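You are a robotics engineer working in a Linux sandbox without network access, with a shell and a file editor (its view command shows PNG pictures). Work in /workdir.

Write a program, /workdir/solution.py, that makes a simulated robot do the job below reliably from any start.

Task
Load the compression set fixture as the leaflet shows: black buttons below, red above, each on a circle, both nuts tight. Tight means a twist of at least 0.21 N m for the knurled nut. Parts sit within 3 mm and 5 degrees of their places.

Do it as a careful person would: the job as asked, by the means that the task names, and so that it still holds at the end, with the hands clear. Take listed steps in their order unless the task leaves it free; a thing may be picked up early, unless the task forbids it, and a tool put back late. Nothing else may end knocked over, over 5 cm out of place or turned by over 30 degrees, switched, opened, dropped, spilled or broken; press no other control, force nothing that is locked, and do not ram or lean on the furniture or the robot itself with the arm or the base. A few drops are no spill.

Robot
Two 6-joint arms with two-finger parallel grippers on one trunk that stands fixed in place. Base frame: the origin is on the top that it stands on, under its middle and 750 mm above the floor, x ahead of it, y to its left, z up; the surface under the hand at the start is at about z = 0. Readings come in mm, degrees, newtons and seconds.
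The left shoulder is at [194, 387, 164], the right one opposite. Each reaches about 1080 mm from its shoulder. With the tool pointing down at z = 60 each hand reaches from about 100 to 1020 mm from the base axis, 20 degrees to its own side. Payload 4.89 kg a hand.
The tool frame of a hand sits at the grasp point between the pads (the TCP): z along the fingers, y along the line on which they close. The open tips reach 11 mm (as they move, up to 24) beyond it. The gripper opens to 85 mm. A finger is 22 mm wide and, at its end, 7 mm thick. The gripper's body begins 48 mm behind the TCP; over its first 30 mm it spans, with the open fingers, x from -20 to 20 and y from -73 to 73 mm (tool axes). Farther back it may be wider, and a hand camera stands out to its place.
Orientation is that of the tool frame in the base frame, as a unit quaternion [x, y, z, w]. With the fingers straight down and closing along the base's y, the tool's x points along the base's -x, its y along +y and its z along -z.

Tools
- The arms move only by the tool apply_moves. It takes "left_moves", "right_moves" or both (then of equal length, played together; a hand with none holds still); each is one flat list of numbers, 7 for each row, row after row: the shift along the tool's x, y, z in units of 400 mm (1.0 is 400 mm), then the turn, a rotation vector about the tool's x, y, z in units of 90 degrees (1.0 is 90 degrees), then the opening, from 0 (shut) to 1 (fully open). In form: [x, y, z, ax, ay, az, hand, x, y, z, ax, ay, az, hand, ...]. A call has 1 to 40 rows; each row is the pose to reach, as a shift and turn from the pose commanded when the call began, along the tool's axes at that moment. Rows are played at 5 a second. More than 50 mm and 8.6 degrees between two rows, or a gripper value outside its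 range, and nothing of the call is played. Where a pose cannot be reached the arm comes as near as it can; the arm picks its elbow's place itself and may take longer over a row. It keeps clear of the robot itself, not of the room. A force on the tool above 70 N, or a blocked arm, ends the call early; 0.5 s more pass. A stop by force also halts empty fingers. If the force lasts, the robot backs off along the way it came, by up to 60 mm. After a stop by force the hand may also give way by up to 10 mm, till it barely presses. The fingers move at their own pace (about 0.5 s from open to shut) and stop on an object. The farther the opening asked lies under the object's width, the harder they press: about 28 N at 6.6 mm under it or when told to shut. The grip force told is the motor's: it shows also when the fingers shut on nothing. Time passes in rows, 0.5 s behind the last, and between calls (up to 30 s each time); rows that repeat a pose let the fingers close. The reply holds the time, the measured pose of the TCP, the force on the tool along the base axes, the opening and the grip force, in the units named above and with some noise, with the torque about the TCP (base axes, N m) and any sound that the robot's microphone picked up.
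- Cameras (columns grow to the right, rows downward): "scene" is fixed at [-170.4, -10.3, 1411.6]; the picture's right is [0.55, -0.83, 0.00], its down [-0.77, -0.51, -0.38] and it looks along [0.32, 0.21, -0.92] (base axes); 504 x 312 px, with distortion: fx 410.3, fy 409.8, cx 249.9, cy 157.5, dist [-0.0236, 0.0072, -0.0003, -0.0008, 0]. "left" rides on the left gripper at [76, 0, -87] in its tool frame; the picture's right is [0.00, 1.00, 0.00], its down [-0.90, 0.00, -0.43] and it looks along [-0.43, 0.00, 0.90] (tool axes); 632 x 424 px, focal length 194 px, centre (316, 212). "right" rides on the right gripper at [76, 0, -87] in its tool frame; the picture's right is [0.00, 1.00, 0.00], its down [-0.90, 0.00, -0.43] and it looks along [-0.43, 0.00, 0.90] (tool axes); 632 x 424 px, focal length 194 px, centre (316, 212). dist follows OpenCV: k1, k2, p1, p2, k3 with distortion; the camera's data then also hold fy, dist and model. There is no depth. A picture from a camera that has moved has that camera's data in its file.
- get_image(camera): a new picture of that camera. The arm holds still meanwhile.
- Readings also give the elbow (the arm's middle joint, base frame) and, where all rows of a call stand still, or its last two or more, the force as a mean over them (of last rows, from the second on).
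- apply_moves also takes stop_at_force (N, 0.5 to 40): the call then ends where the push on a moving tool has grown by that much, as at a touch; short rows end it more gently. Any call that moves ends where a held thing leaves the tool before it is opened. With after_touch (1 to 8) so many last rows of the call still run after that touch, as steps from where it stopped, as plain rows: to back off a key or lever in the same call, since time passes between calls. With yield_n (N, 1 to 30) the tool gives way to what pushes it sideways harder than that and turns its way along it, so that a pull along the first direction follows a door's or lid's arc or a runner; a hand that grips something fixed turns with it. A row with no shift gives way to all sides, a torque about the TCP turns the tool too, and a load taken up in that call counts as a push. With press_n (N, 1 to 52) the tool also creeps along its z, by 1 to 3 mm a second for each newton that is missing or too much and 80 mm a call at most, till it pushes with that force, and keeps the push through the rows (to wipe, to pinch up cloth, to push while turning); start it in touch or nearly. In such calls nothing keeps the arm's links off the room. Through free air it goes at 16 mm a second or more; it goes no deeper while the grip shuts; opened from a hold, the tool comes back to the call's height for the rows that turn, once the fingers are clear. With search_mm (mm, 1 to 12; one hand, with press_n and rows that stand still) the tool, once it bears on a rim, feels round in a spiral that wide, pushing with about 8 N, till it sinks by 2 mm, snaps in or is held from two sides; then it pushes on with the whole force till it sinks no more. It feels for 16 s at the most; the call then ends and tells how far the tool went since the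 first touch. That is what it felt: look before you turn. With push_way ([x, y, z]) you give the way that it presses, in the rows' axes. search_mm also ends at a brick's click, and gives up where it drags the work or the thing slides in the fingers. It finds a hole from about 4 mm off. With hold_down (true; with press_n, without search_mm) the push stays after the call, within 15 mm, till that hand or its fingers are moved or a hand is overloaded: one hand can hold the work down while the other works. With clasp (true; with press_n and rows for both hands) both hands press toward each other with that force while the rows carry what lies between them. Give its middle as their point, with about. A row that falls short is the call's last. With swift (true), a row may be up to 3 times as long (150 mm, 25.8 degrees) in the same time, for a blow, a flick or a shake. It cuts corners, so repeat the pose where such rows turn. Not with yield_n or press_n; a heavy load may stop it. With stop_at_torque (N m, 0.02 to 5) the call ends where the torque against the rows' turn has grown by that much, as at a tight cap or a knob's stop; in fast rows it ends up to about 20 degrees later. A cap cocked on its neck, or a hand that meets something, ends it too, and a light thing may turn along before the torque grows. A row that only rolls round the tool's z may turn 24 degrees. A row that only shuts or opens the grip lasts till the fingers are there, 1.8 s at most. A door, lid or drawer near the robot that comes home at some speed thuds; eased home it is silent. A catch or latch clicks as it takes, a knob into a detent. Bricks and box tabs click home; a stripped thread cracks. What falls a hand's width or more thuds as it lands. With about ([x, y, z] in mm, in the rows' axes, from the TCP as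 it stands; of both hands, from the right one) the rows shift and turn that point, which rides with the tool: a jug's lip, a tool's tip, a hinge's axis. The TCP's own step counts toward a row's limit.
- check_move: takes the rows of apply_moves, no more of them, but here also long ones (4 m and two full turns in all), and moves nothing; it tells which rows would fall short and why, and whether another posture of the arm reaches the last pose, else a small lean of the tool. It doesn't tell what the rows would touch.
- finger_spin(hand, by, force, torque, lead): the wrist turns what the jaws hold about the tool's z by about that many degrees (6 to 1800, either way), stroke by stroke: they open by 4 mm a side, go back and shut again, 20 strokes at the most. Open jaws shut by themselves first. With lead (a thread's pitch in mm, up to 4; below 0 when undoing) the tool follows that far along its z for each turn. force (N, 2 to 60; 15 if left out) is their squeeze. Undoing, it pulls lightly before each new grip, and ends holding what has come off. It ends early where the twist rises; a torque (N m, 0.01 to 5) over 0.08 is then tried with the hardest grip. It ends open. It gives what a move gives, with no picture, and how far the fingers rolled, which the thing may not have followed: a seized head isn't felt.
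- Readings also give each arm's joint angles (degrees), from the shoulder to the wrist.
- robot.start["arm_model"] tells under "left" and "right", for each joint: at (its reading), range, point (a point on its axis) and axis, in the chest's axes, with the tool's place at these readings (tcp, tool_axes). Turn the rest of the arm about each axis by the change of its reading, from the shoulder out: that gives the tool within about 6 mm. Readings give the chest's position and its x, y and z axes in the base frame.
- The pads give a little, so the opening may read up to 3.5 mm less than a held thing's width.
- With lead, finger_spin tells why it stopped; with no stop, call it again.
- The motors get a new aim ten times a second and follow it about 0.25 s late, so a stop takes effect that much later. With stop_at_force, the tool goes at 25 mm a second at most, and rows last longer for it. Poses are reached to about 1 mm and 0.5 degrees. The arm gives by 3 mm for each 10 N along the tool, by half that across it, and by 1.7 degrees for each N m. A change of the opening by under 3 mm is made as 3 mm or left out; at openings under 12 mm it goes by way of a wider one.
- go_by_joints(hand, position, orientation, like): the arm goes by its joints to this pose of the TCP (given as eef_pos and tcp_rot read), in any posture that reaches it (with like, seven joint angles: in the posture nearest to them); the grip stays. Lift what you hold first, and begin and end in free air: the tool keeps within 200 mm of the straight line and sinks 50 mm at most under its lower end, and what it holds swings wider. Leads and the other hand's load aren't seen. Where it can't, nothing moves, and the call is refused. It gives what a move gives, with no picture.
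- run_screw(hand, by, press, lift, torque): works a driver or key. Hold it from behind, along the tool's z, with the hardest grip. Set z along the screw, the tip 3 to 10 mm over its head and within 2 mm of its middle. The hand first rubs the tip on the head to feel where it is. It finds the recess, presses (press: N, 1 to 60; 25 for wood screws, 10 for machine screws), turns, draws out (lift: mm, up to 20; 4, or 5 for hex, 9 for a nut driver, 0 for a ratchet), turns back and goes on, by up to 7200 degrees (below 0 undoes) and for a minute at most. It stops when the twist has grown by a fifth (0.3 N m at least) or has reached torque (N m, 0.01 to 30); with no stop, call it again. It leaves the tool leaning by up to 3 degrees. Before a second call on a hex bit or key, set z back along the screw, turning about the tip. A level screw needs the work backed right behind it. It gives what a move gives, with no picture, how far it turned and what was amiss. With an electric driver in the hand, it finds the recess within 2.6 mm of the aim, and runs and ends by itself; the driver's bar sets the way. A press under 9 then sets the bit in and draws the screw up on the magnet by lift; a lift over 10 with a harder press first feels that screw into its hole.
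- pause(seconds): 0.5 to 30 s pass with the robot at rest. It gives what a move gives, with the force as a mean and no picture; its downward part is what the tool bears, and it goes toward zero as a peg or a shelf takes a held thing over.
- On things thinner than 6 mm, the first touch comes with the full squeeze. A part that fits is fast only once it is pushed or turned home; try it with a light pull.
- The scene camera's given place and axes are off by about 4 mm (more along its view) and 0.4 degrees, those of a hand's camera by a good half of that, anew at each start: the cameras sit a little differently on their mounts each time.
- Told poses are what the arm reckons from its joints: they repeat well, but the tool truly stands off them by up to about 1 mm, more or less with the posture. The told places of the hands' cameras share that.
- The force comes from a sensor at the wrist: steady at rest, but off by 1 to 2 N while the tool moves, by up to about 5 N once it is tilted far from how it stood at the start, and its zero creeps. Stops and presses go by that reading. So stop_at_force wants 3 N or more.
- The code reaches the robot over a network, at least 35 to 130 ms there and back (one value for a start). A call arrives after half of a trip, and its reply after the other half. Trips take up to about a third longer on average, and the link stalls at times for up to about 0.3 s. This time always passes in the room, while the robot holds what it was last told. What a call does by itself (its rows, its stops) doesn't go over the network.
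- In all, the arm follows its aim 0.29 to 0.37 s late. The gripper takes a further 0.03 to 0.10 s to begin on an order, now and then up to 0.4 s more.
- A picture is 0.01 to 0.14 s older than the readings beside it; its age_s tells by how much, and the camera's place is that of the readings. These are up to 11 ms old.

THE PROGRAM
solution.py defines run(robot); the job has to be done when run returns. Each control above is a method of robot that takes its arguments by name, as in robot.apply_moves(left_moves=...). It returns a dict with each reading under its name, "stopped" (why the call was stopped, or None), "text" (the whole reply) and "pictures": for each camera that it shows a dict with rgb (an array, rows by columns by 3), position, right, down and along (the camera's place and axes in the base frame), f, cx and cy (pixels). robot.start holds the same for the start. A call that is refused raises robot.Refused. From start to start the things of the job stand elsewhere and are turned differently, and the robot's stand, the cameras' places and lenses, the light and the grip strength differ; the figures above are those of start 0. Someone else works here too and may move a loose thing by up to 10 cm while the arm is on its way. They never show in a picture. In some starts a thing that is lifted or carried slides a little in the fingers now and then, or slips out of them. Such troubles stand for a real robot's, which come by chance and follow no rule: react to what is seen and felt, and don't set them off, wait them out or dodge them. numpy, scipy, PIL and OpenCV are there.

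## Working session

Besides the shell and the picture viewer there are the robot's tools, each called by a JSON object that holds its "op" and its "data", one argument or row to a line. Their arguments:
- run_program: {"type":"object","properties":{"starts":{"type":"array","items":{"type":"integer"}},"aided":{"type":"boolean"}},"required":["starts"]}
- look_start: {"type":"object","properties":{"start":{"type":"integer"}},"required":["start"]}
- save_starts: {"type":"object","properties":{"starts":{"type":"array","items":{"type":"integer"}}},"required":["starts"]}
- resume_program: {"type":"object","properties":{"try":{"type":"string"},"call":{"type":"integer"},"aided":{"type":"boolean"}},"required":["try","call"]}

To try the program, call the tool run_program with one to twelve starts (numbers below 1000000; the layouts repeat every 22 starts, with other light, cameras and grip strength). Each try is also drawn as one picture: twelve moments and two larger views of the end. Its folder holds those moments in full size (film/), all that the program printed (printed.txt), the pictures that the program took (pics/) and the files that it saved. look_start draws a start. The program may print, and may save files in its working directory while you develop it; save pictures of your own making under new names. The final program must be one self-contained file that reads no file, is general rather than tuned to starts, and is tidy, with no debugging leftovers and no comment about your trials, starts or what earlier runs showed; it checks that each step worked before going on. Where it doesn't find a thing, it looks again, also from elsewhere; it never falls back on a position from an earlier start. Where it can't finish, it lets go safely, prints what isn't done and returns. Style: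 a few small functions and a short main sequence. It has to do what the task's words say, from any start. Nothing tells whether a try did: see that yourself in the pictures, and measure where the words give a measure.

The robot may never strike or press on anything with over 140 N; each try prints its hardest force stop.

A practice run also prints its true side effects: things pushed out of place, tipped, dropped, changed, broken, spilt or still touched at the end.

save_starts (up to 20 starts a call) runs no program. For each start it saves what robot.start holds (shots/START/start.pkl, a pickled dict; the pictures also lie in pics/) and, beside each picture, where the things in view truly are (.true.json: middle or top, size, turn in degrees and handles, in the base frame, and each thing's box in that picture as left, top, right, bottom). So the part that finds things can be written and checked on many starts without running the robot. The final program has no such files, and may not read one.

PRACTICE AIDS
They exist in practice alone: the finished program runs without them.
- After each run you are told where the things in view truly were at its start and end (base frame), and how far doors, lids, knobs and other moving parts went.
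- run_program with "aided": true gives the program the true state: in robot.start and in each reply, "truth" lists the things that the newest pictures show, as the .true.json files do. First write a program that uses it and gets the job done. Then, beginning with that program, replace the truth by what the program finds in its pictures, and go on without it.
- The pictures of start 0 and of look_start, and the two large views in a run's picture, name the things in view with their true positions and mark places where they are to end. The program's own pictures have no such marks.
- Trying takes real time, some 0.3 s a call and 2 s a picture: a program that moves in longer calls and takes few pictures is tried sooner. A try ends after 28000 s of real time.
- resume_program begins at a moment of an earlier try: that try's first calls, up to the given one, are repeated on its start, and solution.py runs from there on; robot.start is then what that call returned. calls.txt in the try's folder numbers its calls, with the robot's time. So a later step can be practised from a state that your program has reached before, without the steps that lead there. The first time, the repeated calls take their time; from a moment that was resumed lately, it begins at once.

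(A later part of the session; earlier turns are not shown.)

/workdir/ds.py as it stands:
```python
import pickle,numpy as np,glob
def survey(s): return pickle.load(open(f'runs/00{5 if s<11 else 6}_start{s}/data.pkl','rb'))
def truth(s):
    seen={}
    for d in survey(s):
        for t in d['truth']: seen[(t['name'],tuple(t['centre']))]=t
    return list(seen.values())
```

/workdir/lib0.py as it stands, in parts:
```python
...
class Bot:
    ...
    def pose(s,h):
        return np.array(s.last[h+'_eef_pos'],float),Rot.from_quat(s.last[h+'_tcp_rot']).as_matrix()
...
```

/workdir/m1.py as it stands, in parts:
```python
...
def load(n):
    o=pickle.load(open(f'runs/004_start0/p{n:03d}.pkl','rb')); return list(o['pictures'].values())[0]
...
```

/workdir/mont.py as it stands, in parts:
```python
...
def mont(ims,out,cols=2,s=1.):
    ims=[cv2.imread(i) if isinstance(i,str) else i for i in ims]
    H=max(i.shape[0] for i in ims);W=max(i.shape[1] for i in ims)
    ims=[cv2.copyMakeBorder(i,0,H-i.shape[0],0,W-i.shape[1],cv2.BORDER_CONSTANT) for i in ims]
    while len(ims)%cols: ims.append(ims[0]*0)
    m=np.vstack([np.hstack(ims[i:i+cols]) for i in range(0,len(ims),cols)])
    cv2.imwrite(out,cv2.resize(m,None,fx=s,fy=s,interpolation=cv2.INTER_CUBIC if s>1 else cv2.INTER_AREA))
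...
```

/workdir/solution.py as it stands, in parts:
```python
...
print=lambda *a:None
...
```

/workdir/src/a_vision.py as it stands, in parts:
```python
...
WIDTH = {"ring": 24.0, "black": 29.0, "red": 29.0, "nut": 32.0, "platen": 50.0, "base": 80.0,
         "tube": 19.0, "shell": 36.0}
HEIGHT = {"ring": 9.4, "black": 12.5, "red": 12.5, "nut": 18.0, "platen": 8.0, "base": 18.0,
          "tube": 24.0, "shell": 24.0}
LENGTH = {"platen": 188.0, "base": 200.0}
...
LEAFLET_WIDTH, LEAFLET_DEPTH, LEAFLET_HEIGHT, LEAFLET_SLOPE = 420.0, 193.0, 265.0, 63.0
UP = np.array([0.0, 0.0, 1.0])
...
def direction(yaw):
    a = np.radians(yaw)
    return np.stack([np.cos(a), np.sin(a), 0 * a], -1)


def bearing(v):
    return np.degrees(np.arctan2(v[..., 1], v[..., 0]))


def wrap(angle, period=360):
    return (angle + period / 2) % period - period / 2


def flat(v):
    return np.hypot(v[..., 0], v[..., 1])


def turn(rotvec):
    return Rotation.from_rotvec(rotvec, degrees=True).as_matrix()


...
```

View /workdir/start0/pics/000_scene.png

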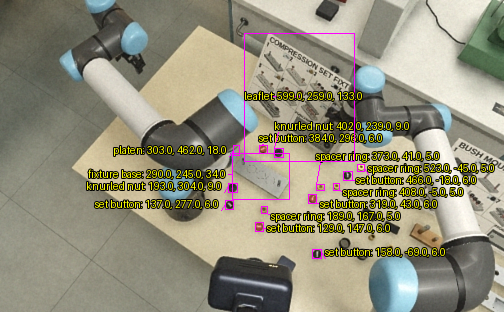

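```bash
cd /workdir && python3 -c "
import pickle
s=pickle.load(open('shots/0/start.pkl','rb'))
print({k:(v if k not in('pictures','truth','text') else '...') for k,v in s.items()})
from ds import *
for t in truth(0): print(t)
"; cat mont.py; python3 -c "
import pickle
from mont import mont
ims=[list(pickle.load(open(f'runs/004_start0/p{n:03d}.pkl','rb'))['pictures'].values())[0]['rgb'][...,::-1].copy() for n in [2,3,6,7,9,12]]
mont(ims,'v/a.png',2,1.0)
"
```

```text
{'stopped': None, 'text': '...', 'time': 0.0, 'left_eef_pos': [282.1, 761.4, 304.2], 'left_tcp_rot': [0.0, 1.0, 0.0, 0.0], 'left_contact_force': [0.0, 0.0, 0.0], 'left_ft_torque': [0.0, 0.0, 0.0], 'left_opening': 85.2, 'left_grip_force': 0.1, 'left_joint angles': [-76.2, -14.5, 0.0, 108.8, 94.3, 90.0, -76.2], 'left_elbow': [40.9, 314.9, 576.0], 'right_eef_pos': [470.9, 59.3, 279.0], 'right_tcp_rot': [0.0, 1.0, 0.0, 0.0], 'right_contact_force': [0.0, 0.0, 0.0], 'right_ft_torque': [0.0, 0.0, 0.0], 'right_opening': 85.2, 'right_grip_force': 0.0, 'right_joint angles': [37.1, 17.5, 0.0, 79.6, 97.1, 90.0, 37.1], 'right_elbow': [158.1, -337.1, 569.1], 'chest position': [-0.0, -0.1, 164.0], 'chest axes': [[1.0, 0.0, 0.0], [0.0, 1.0, 0.0], [0.0, 0.0, 1.0]], 'pictures': '...', 'arm_model': {'left': {'at': [-76.16, -14.49, 0.0, 108.77, 94.3, 89.99, -76.17], 'range': [[-170.0, 170.0], [-95.0, 112.0], [0.0, 0.0], [2.0, 164.0], [-66.0, 273.0], [-170.0, 170.0], [-175.0, 175.0]], 'point': [[60.0, 420.0, 0.0], [194.0, 387.0, 0.0], [194.0, 387.0, 0.0], [41.4, 315.1, 411.5], [134.9, 694.6, 382.3], [258.2, 664.3, 382.3], [282.1, 761.4, 282.3]], 'axis': [[0.0, 0.0, -1.0], [-0.971, 0.2392, 0.0], [0.0, 0.0, 0.0], [-0.971, 0.2392, 0.0], [0.971, -0.2392, 0.0], [0.2392, 0.971, 0.0004], [-0.0002, -0.0003, 1.0]], 'slides': [False, False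, False, False, False, False, False], 'tcp': [282.1, 761.4, 140.3], 'tool_axes': [[-1.0, 0.0002, -0.0002], [0.0002, 1.0, 0.0003], [0.0002, 0.0003, -1.0]]}, 'right': {'at': [37.13, 17.51, 0.0, 79.57, 97.07, 89.99, 37.14], 'range': [[-170.0, 170.0], [-95.0, 112.0], [0.0, 0.0], [2.0, 164.0], [-66.0, 273.0], [-170.0, 170.0], [-175.0, 175.0]], 'point': [[60.0, -420.0, 0.0], [-23.3, -310.0, 0.0], [-23.3, -310.0, 0.0], [157.7, -337.2, 405.4], [467.8, -102.4, 357.0], [391.1, -1.2, 357.0], [470.8, 59.2, 257.0]], 'axis': [[0.0, 0.0, 1.0], [-0.6037, 0.7972, 0.0], [0.0, 0.0, 0.0], [-0.6037, 0.7972, 0.0], [0.6037, -0.7972, 0.0], [-0.7972, -0.6037, 0.0001], [-0.0002, 0.0001, -1.0]], 'slides': [False, False, False, False, False, False, False], 'tcp': [470.8, 59.2, 115.0], 'tool_axes': [[-1.0, 0.0001, 0.0002], [0.0001, 1.0, 0.0001], [-0.0002, 0.0001, -1.0]]}}}
{'name': 'fixture base', 'centre': [290.0, 245.0, 34.0], 'size': [200.0, 80.0, 68.0], 'yaw': -90.0, 'tilt': 0, 'foot_top_z': [0.0, 68.0]}
{'name': 'set button', 'centre': [137.0, 277.0, 6.0], 'size': [29.0, 29.0, 12.0], 'yaw': 77.0, 'tilt': 0, 'foot_top_z': [0.0, 13.0]}
{'name': 'set button', 'centre': [466.0, -18.0, 6.0], 'size': [29.0, 29.0, 12.0], 'yaw': -141.0, 'tilt': 0, 'foot_top_z': [0.0, 13.0]}
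{'name': 'set button', 'centre': [158.0, -69.0, 6.0], 'size': [29.0, 29.0, 12.0], 'yaw': 26.0, 'tilt': 0, 'foot_top_z': [0.0, 13.0]}
{'name': 'spacer ring', 'centre': [408.0, -5.0, 5.0], 'size': [24.0, 24.0, 9.0], 'yaw': -12.0, 'tilt': 0, 'foot_top_z': [0.0, 9.0]}
{'name': 'spacer ring', 'centre': [523.0, -45.0, 5.0], 'size': [24.0, 24.0, 9.0], 'yaw': -114.0, 'tilt': 0, 'foot_top_z': [0.0, 9.0]}
{'name': 'platen', 'centre': [303.0, 462.0, 18.0], 'size': [188.0, 50.0, 8.0], 'yaw': -73.0, 'tilt': 0, 'foot_top_z': [14.0, 22.0]}
{'name': 'set button', 'centre': [384.0, 296.0, 6.0], 'size': [29.0, 29.0, 12.0], 'yaw': 155.0, 'tilt': 0, 'foot_top_z': [0.0, 13.0]}
{'name': 'set button', 'centre': [129.0, 147.0, 6.0], 'size': [29.0, 29.0, 12.0], 'yaw': 118.0, 'tilt': 0, 'foot_top_z': [0.0, 13.0]}
{'name': 'set button', 'centre': [319.0, 43.0, 6.0], 'size': [29.0, 29.0, 12.0], 'yaw': 23.0, 'tilt': 0, 'foot_top_z': [0.0, 13.0]}
{'name': 'spacer ring', 'centre': [189.0, 167.0, 5.0], 'size': [24.0, 24.0, 9.0], 'yaw': 136.0, 'tilt': 0, 'foot_top_z': [0.0, 9.0]}
{'name': 'spacer ring', 'centre': [373.0, 41.0, 5.0], 'size': [24.0, 24.0, 9.0], 'yaw': -45.0, 'tilt': 0, 'foot_top_z': [0.0, 9.0]}
{'name': 'platen', 'centre': [395.0, 490.0, 18.0], 'size': [188.0, 50.0, 8.0], 'yaw': -73.0, 'tilt': 0, 'foot_top_z': [14.0, 22.0]}
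{'name': 'knurled nut', 'centre': [193.0, 304.0, 9.0], 'size': [32.0, 32.0, 18.0], 'yaw': -124.0, 'tilt': 0, 'foot_top_z': [0.0, 18.0]}
{'name': 'knurled nut', 'centre': [402.0, 239.0, 9.0], 'size': [32.0, 32.0, 18.0], 'yaw': 7.0, 'tilt': 0, 'foot_top_z': [0.0, 18.0]}
{'name': 'plate rest', 'centre': [349.0, 476.0, 7.0], 'size': [112.0, 170.0, 14.0], 'yaw': -73.0, 'tilt': 0, 'foot_top_z': [0.0, 14.0]}
{'name': 'leaflet', 'centre': [599.0, 259.0, 133.0], 'size': [420.0, 193.0, 265.0], 'yaw': -94.0, 'tilt': 0, 'foot_top_z': [0.0, 265.0]}
{'name': 'inner tube', 'centre': [310.0, -129.0, 12.0], 'size': [19.0, 19.0, 24.0], 'yaw': -90.0, 'tilt': 0, 'foot_top_z': [0.0, 24.0]}
{'name': 'outer shell', 'centre': [240.0, -129.0, 12.0], 'size': [36.0, 36.0, 24.0], 'yaw': -90.0, 'tilt': 0, 'foot_top_z': [0.0, 24.0]}
import cv2,numpy as np,sys
def mont(ims,out,cols=2,s=1.):
    ims=[cv2.imread(i) if isinstance(i,str) else i for i in ims]
    H=max(i.shape[0] for i in ims);W=max(i.shape[1] for i in ims)
    ims=[cv2.copyMakeBorder(i,0,H-i.shape[0],0,W-i.shape[1],cv2.BORDER_CONSTANT) for i in ims]
    while len(ims)%cols: ims.append(ims[0]*0)
    m=np.vstack([np.hstack(ims[i:i+cols]) for i in range(0,len(ims),cols)])
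    cv2.imwrite(out,cv2.resize(m,None,fx=s,fy=s,interpolation=cv2.INTER_CUBIC if s>1 else cv2.INTER_AREA))
if __name__=='__main__': mont(sys.argv[3:],'v/a.png',int(sys.argv[1]),float(sys.argv[2]))
```

View /workdir/v/a.png

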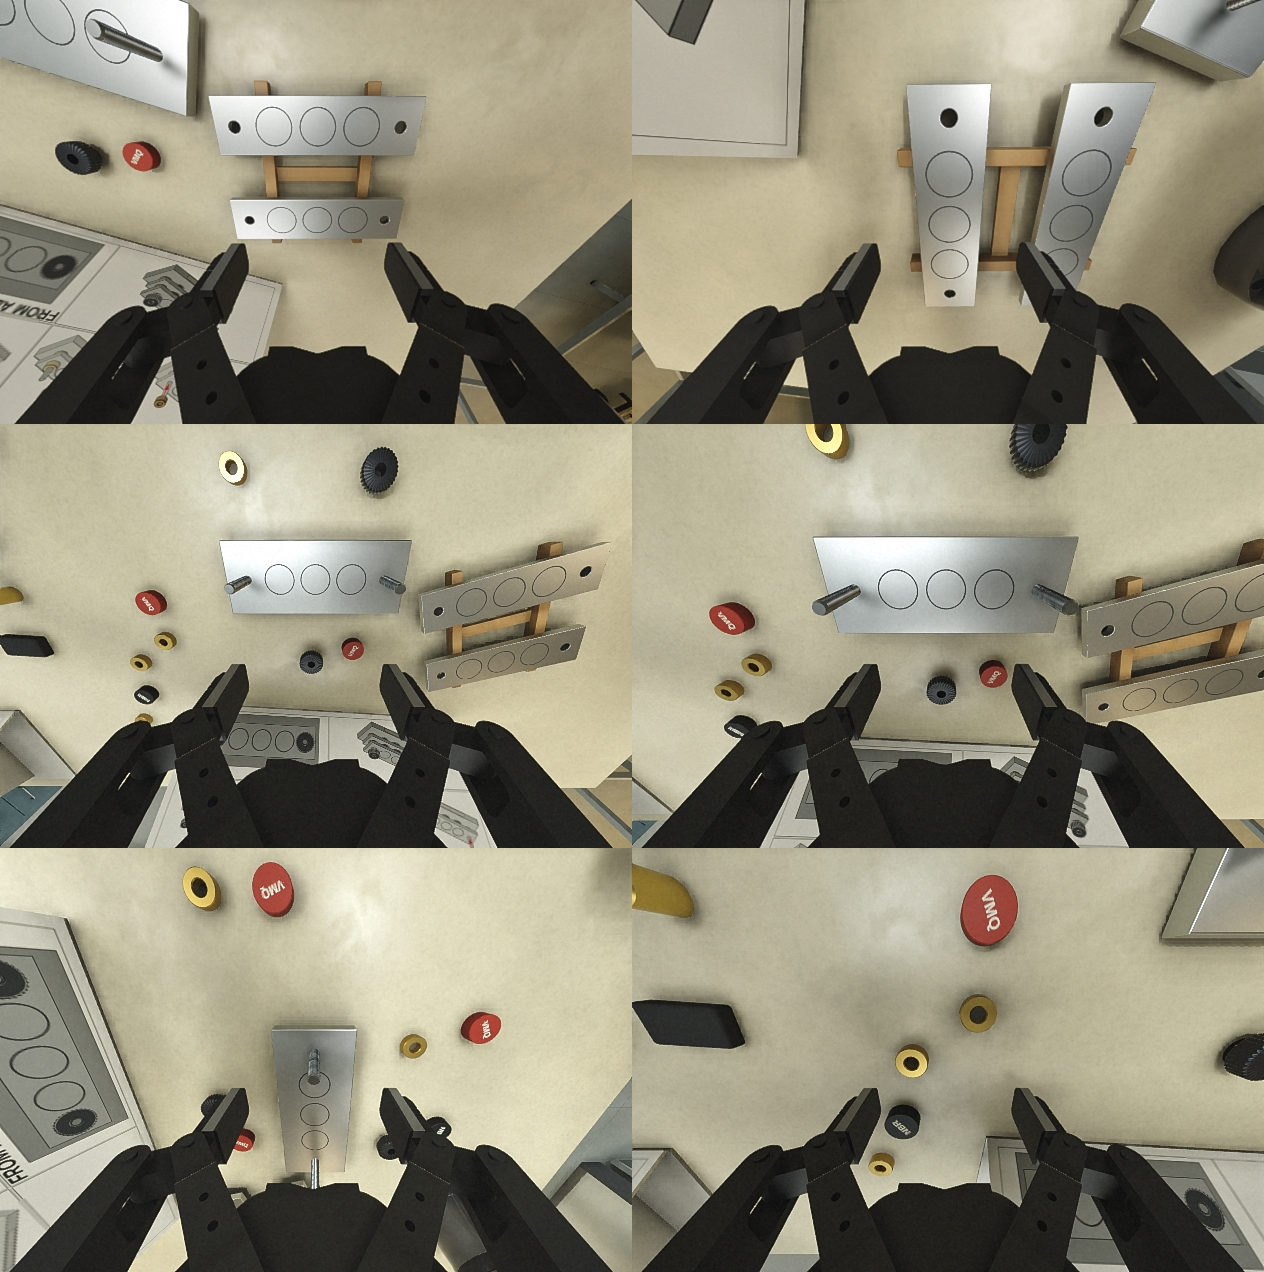

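```bash
cd /workdir && cat > src/b_motion.py <<'EOF'


# ---------------------------------------------------------------- the arms' geometry

# A pose is the TCP's x, y, z and the tool's yaw, pitch and roll away from pointing straight down.
DOWN = np.diag([-1.0, 1.0, -1.0])
ARM_FOOT = {"left": np.array([60.0, 420.0, 0.0]), "right": np.array([60.0, -420.0, 0.0])}
INWARD = {"left": -1, "right": 1}
SHOULDER, UPPER_ARM, FOREARM, ARM_OFFSET, WRIST_LINK, WRIST_TO_TCP = 164, 425, 392, 134, 100, 242
FULLY_OPEN, PAD_HALF_WIDTH = 85.0, 11.0


def tool_axes(poses):
    return Rotation.from_euler("ZYX", poses[..., 3:], degrees=True).as_matrix() @ DOWN


def shifted(pose, shift):
    return np.r_[pose[:3] + shift, pose[3:]]


def backed_off(pose, distance):
    return shifted(pose, -distance * tool_axes(pose)[:, 2])


def fingertip(opening):
    """How far the fingers reach beyond the TCP; they swing on links 57 mm long."""
    return np.sqrt(57.15 ** 2 - (opening / 2 - 5.9) ** 2) - 32.95


def posture(hand, poses):
    """For rows of poses: spheres along the arm, its heading, its wrist's roll and its slack in reach."""
    axes = tool_axes(poses)
    wrist = poses[:, :3] - WRIST_TO_TCP * axes[:, :, 2]
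    out = wrist - ARM_FOOT[hand]
    heading = bearing(out) - INWARD[hand] * np.degrees(np.arcsin(np.minimum(ARM_OFFSET / flat(out), 1)))
    ahead, left = direction(heading), direction(heading + 90)
    link = np.cross(axes[:, :, 2], left)
    link /= np.linalg.norm(link, axis=1, keepdims=True)
    roll = np.degrees(np.arctan2(np.sum(link * axes[:, :, 1], 1), -np.sum(link * axes[:, :, 0], 1)))
    aside, root = INWARD[hand] * ARM_OFFSET * left, ARM_FOOT[hand] + SHOULDER * UP
    knuckle = wrist - WRIST_LINK * link - aside
    span = np.linalg.norm(knuckle - root, axis=1)
    rise = np.arctan2(knuckle[:, 2] - SHOULDER, np.sum((knuckle - root) * ahead, 1)) + np.arccos(
        np.clip((UPPER_ARM ** 2 + span ** 2 - FOREARM ** 2) / (2 * UPPER_ARM * span), -1, 1))
    elbow = root + UPPER_ARM * (np.cos(rise)[:, None] * ahead + np.sin(rise)[:, None] * UP)
    links = [(root + aside, elbow + aside, 62, 7), (elbow, knuckle, 50, 8), (knuckle + aside, wrist, 55, 3)]
    spheres = np.concatenate([np.insert(np.linspace(a, b, n, axis=1), 3, r, 2) for a, b, r, n in links], 1)
    return spheres, heading, -roll, np.minimum(span - 160, UPPER_ARM + FOREARM - 6 - span)


def unwound(hand, pose):
    """The same pose with the yaw that the wrist's limited roll gives it."""
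    _, heading, roll, _ = posture(hand, pose[None])
    return np.r_[pose[:3], heading + roll + wrap(pose[3] - heading - roll), pose[4:]]


def hand_spheres(opening):
    """The gripper and its camera as rows of x, y, z and radius, in the tool frame."""
    tip, half = fingertip(opening), opening / 2
    finger = [(x, half + 4, tip - z, 4) for x in (-7, 0, 7) for z in (4, 12, 20, 28)]
    finger += [(0, half + 14, tip - 42, 15), (0, half / 2 + 30, -48, 18), (0, half / 5 + 45, -66, 21), (0, 15, -70, 22)]
    body = [(0, 0, -100, 42), (0, 0, -140, 45), (0, 0, -190, 45), (45, 0, -120, 28), (80, 0, -95, 32)]
    return np.vstack([finger, np.array(finger) * [1, -1, 1, 1], body])


def carried(poses, spheres):
    """Spheres of the tool frame at each of the poses."""
    centres = poses[:, None, :3] + spheres[:, :3] @ np.swapaxes(tool_axes(poses), 1, 2)
    return np.concatenate([centres, np.broadcast_to(spheres[:, 3:], centres.shape[:2] + (1,))], 2)


def straight(start, goal, step=42.0):
    change = goal - start
    count = np.ceil(max(np.linalg.norm(change[:3]) / step, np.linalg.norm(change[3:]) / 7, 1))
    return np.linspace(start, goal, int(count) + 1)[1:]


def arc(hand, start, goal):
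    """A path that bends round the arm's own foot."""
    def polar(pose):
        return np.r_[bearing(pose[:3] - ARM_FOOT[hand]), flat(pose[:3] - ARM_FOOT[hand]), pose[2:]]

    a, b = polar(start), polar(goal)
    length = np.linalg.norm((b - a)[:3] * [np.radians(max(a[1], b[1])), 1, 1])
    steps = np.linspace(a, b, int(np.ceil(max(length / 42, np.linalg.norm((b - a)[3:]) / 7, 1))) + 1)[1:]
    return np.c_[(ARM_FOOT[hand] + steps[:, 1:2] * direction(steps[:, 0]))[:, :2], steps[:, 2:]]


# ---------------------------------------------------------------- obstacles

def outside(*gaps):
    """Distance to a body, from the gaps to its faces."""
    return np.linalg.norm(np.maximum(gaps, 0), axis=0) + np.minimum(np.max(gaps, 0), 0)


def distance_to(thing, points):
    along, across, up = np.moveaxis((points - thing.foot) @ turn(thing.yaw * UP), -1, 0)
    if thing.kind == "leaflet":
        sin, cos = np.sin(np.radians(LEAFLET_SLOPE)), np.cos(np.radians(LEAFLET_SLOPE))
        slope = np.max([up * cos - along * sin, along - LEAFLET_DEPTH, up - LEAFLET_HEIGHT], 0)
        return outside(slope, abs(across) - LEAFLET_WIDTH / 2) - 8
    if thing.kind in LENGTH:
        return outside(abs(along) - LENGTH[thing.kind] / 2, abs(across) - WIDTH[thing.kind] / 2, up - HEIGHT[thing.kind])
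    return outside(np.hypot(along, across) - WIDTH[thing.kind] / 2, up - HEIGHT[thing.kind])


def distance_to_trunk(points):
    """Distance to the two arms' feet and to the camera pole between them."""
    x, y, z = np.moveaxis(points, -1, 0)
    feet = np.hypot(x - 60, abs(y) - 420)
    return np.min([outside(feet - 80, z - 100), outside(feet - 60, z - 230),
                   outside(x - 66, -60 - x, abs(y) - 26, z - 78), np.hypot(x + 0.2 * z + 5, y) - 25], 0)
EOF
cat > t4.py <<'EOF'
import sys; 
exec(open('src/a_vision.py').read()+open('src/b_motion.py').read())
from ds import *
np.set_printoptions(suppress=True,precision=1,linewidth=200)
print(posture('left',np.array([[282.1,761.4,304.2,0,0,0]]))[1:],posture('left',np.array([[282.1,761.4,304.2,0,0,0]]))[0][0,7])
print(posture('right',np.array([[470.9,59.3,279,0,0,0]]))[1:],fingertip(85),fingertip(29))
for s in range(22):
    T=truth(s); o=[]
    for t in T:
        if t['name'] in('fixture base','platen'):
            c=np.array(t['centre']); o.append(f"{t['name'][0]} {c[:2].astype(int)} y{t['yaw']:.0f} rL{flat(c-ARM_FOOT['left']):.0f} rR{flat(c-ARM_FOOT['right']):.0f}")
    print(s,' | '.join(sorted(o)))
EOF
python3 t4.py
```

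```text
(array([76.2]), array([-76.2]), array([316.5])) [ 34.6 316.8 575.5  50. ]
(array([37.1]), array([-37.1]), array([182.8])) 10.942624665198586 23.54922565841057
0 f [290 245] y-90 rL289 rR704 | p [303 462] y-73 rL247 rR915 | p [395 490] y-73 rL342 rR970
1 f [211 367] y-71 rL160 rR801 | p [214 606] y-86 rL241 rR1037 | p [310 613] y-86 rL316 rR1063
2 f [290 245] y-90 rL289 rR704 | p [331 509] y-104 rL285 rR968 | p [424 487] y-104 rL370 rR977
3 f [290 345] y-90 rL242 rR799 | p [319 605] y-69 rL318 rR1057 | p [409 639] y-69 rL412 rR1115
4 f [290 345] y-90 rL242 rR799 | p [189 631] y-95 rL247 rR1059 | p [285 623] y-95 rL303 rR1067
5 f [332 337] y-91 rL284 rR804 | p [231 620] y-90 rL263 rR1054 | p [327 621] y-90 rL334 rR1075
6 f [309 326] y145 rL266 rR786 | p [217 638] y-102 rL269 rR1070 | p [311 618] y-102 rL320 rR1068
7 f [306 402] y25 rL247 rR858 | p [254 638] y-96 rL292 rR1076 | p [350 628] y-96 rL357 rR1087
8 f [138 194] y13 rL239 rR619 | p [205 420] y-82 rL145 rR852 | p [300 433] y-82 rL240 rR886
9 f [295 198] y-87 rL323 rR661 | p [281 461] y-60 rL225 rR908 | p [364 509] y-60 rL317 rR977
10 f [290 245] y-90 rL289 rR704 | p [319 480] y-57 rL266 rR937 | p [400 532] y-57 rL358 rR1011
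11 f [250 276] y-169 rL238 rR721 | p [253 604] y-76 rL267 rR1042 | p [346 628] y-76 rL354 rR1086
12 f [150  72] y88 rL359 rR500 | p [262 559] y-123 rL245 rR1000 | p [343 507] y-123 rL296 rR969
13 f [295 373] y105 rL240 rR827 | p [221 625] y-92 rL261 rR1057 | p [317 622] y-92 rL327 rR1073
14 f [290 345] y-90 rL242 rR799 | p [279 638] y-126 rL309 rR1080 | p [356 581] y-126 rL337 rR1044
15 f [240 206] y96 rL280 rR651 | p [244 610] y-116 rL264 rR1046 | p [330 568] y-116 rL308 rR1024
16 f [290 245] y-90 rL289 rR704 | p [306 508] y-78 rL261 rR960 | p [399 528] y-78 rL356 rR1007
17 f [311 358] y-96 rL259 rR817 | p [253 647] y-124 rL298 rR1084 | p [333 593] y-124 rL323 rR1049
18 f [290 345] y-90 rL242 rR799 | p [273 567] y-93 rL259 rR1010 | p [368 562] y-93 rL339 rR1029
19 f [290 345] y-90 rL242 rR799 | p [291 643] y-109 rL321 rR1088 | p [382 612] y-109 rL375 rR1081
20 f [290 345] y-90 rL242 rR799 | p [262 568] y-74 rL250 rR1008 | p [354 594] y-74 rL342 rR1056
21 f [290 245] y-90 rL289 rR704 | p [332 507] y-91 rL286 rR966 | p [428 506] y-91 rL378 rR996
```

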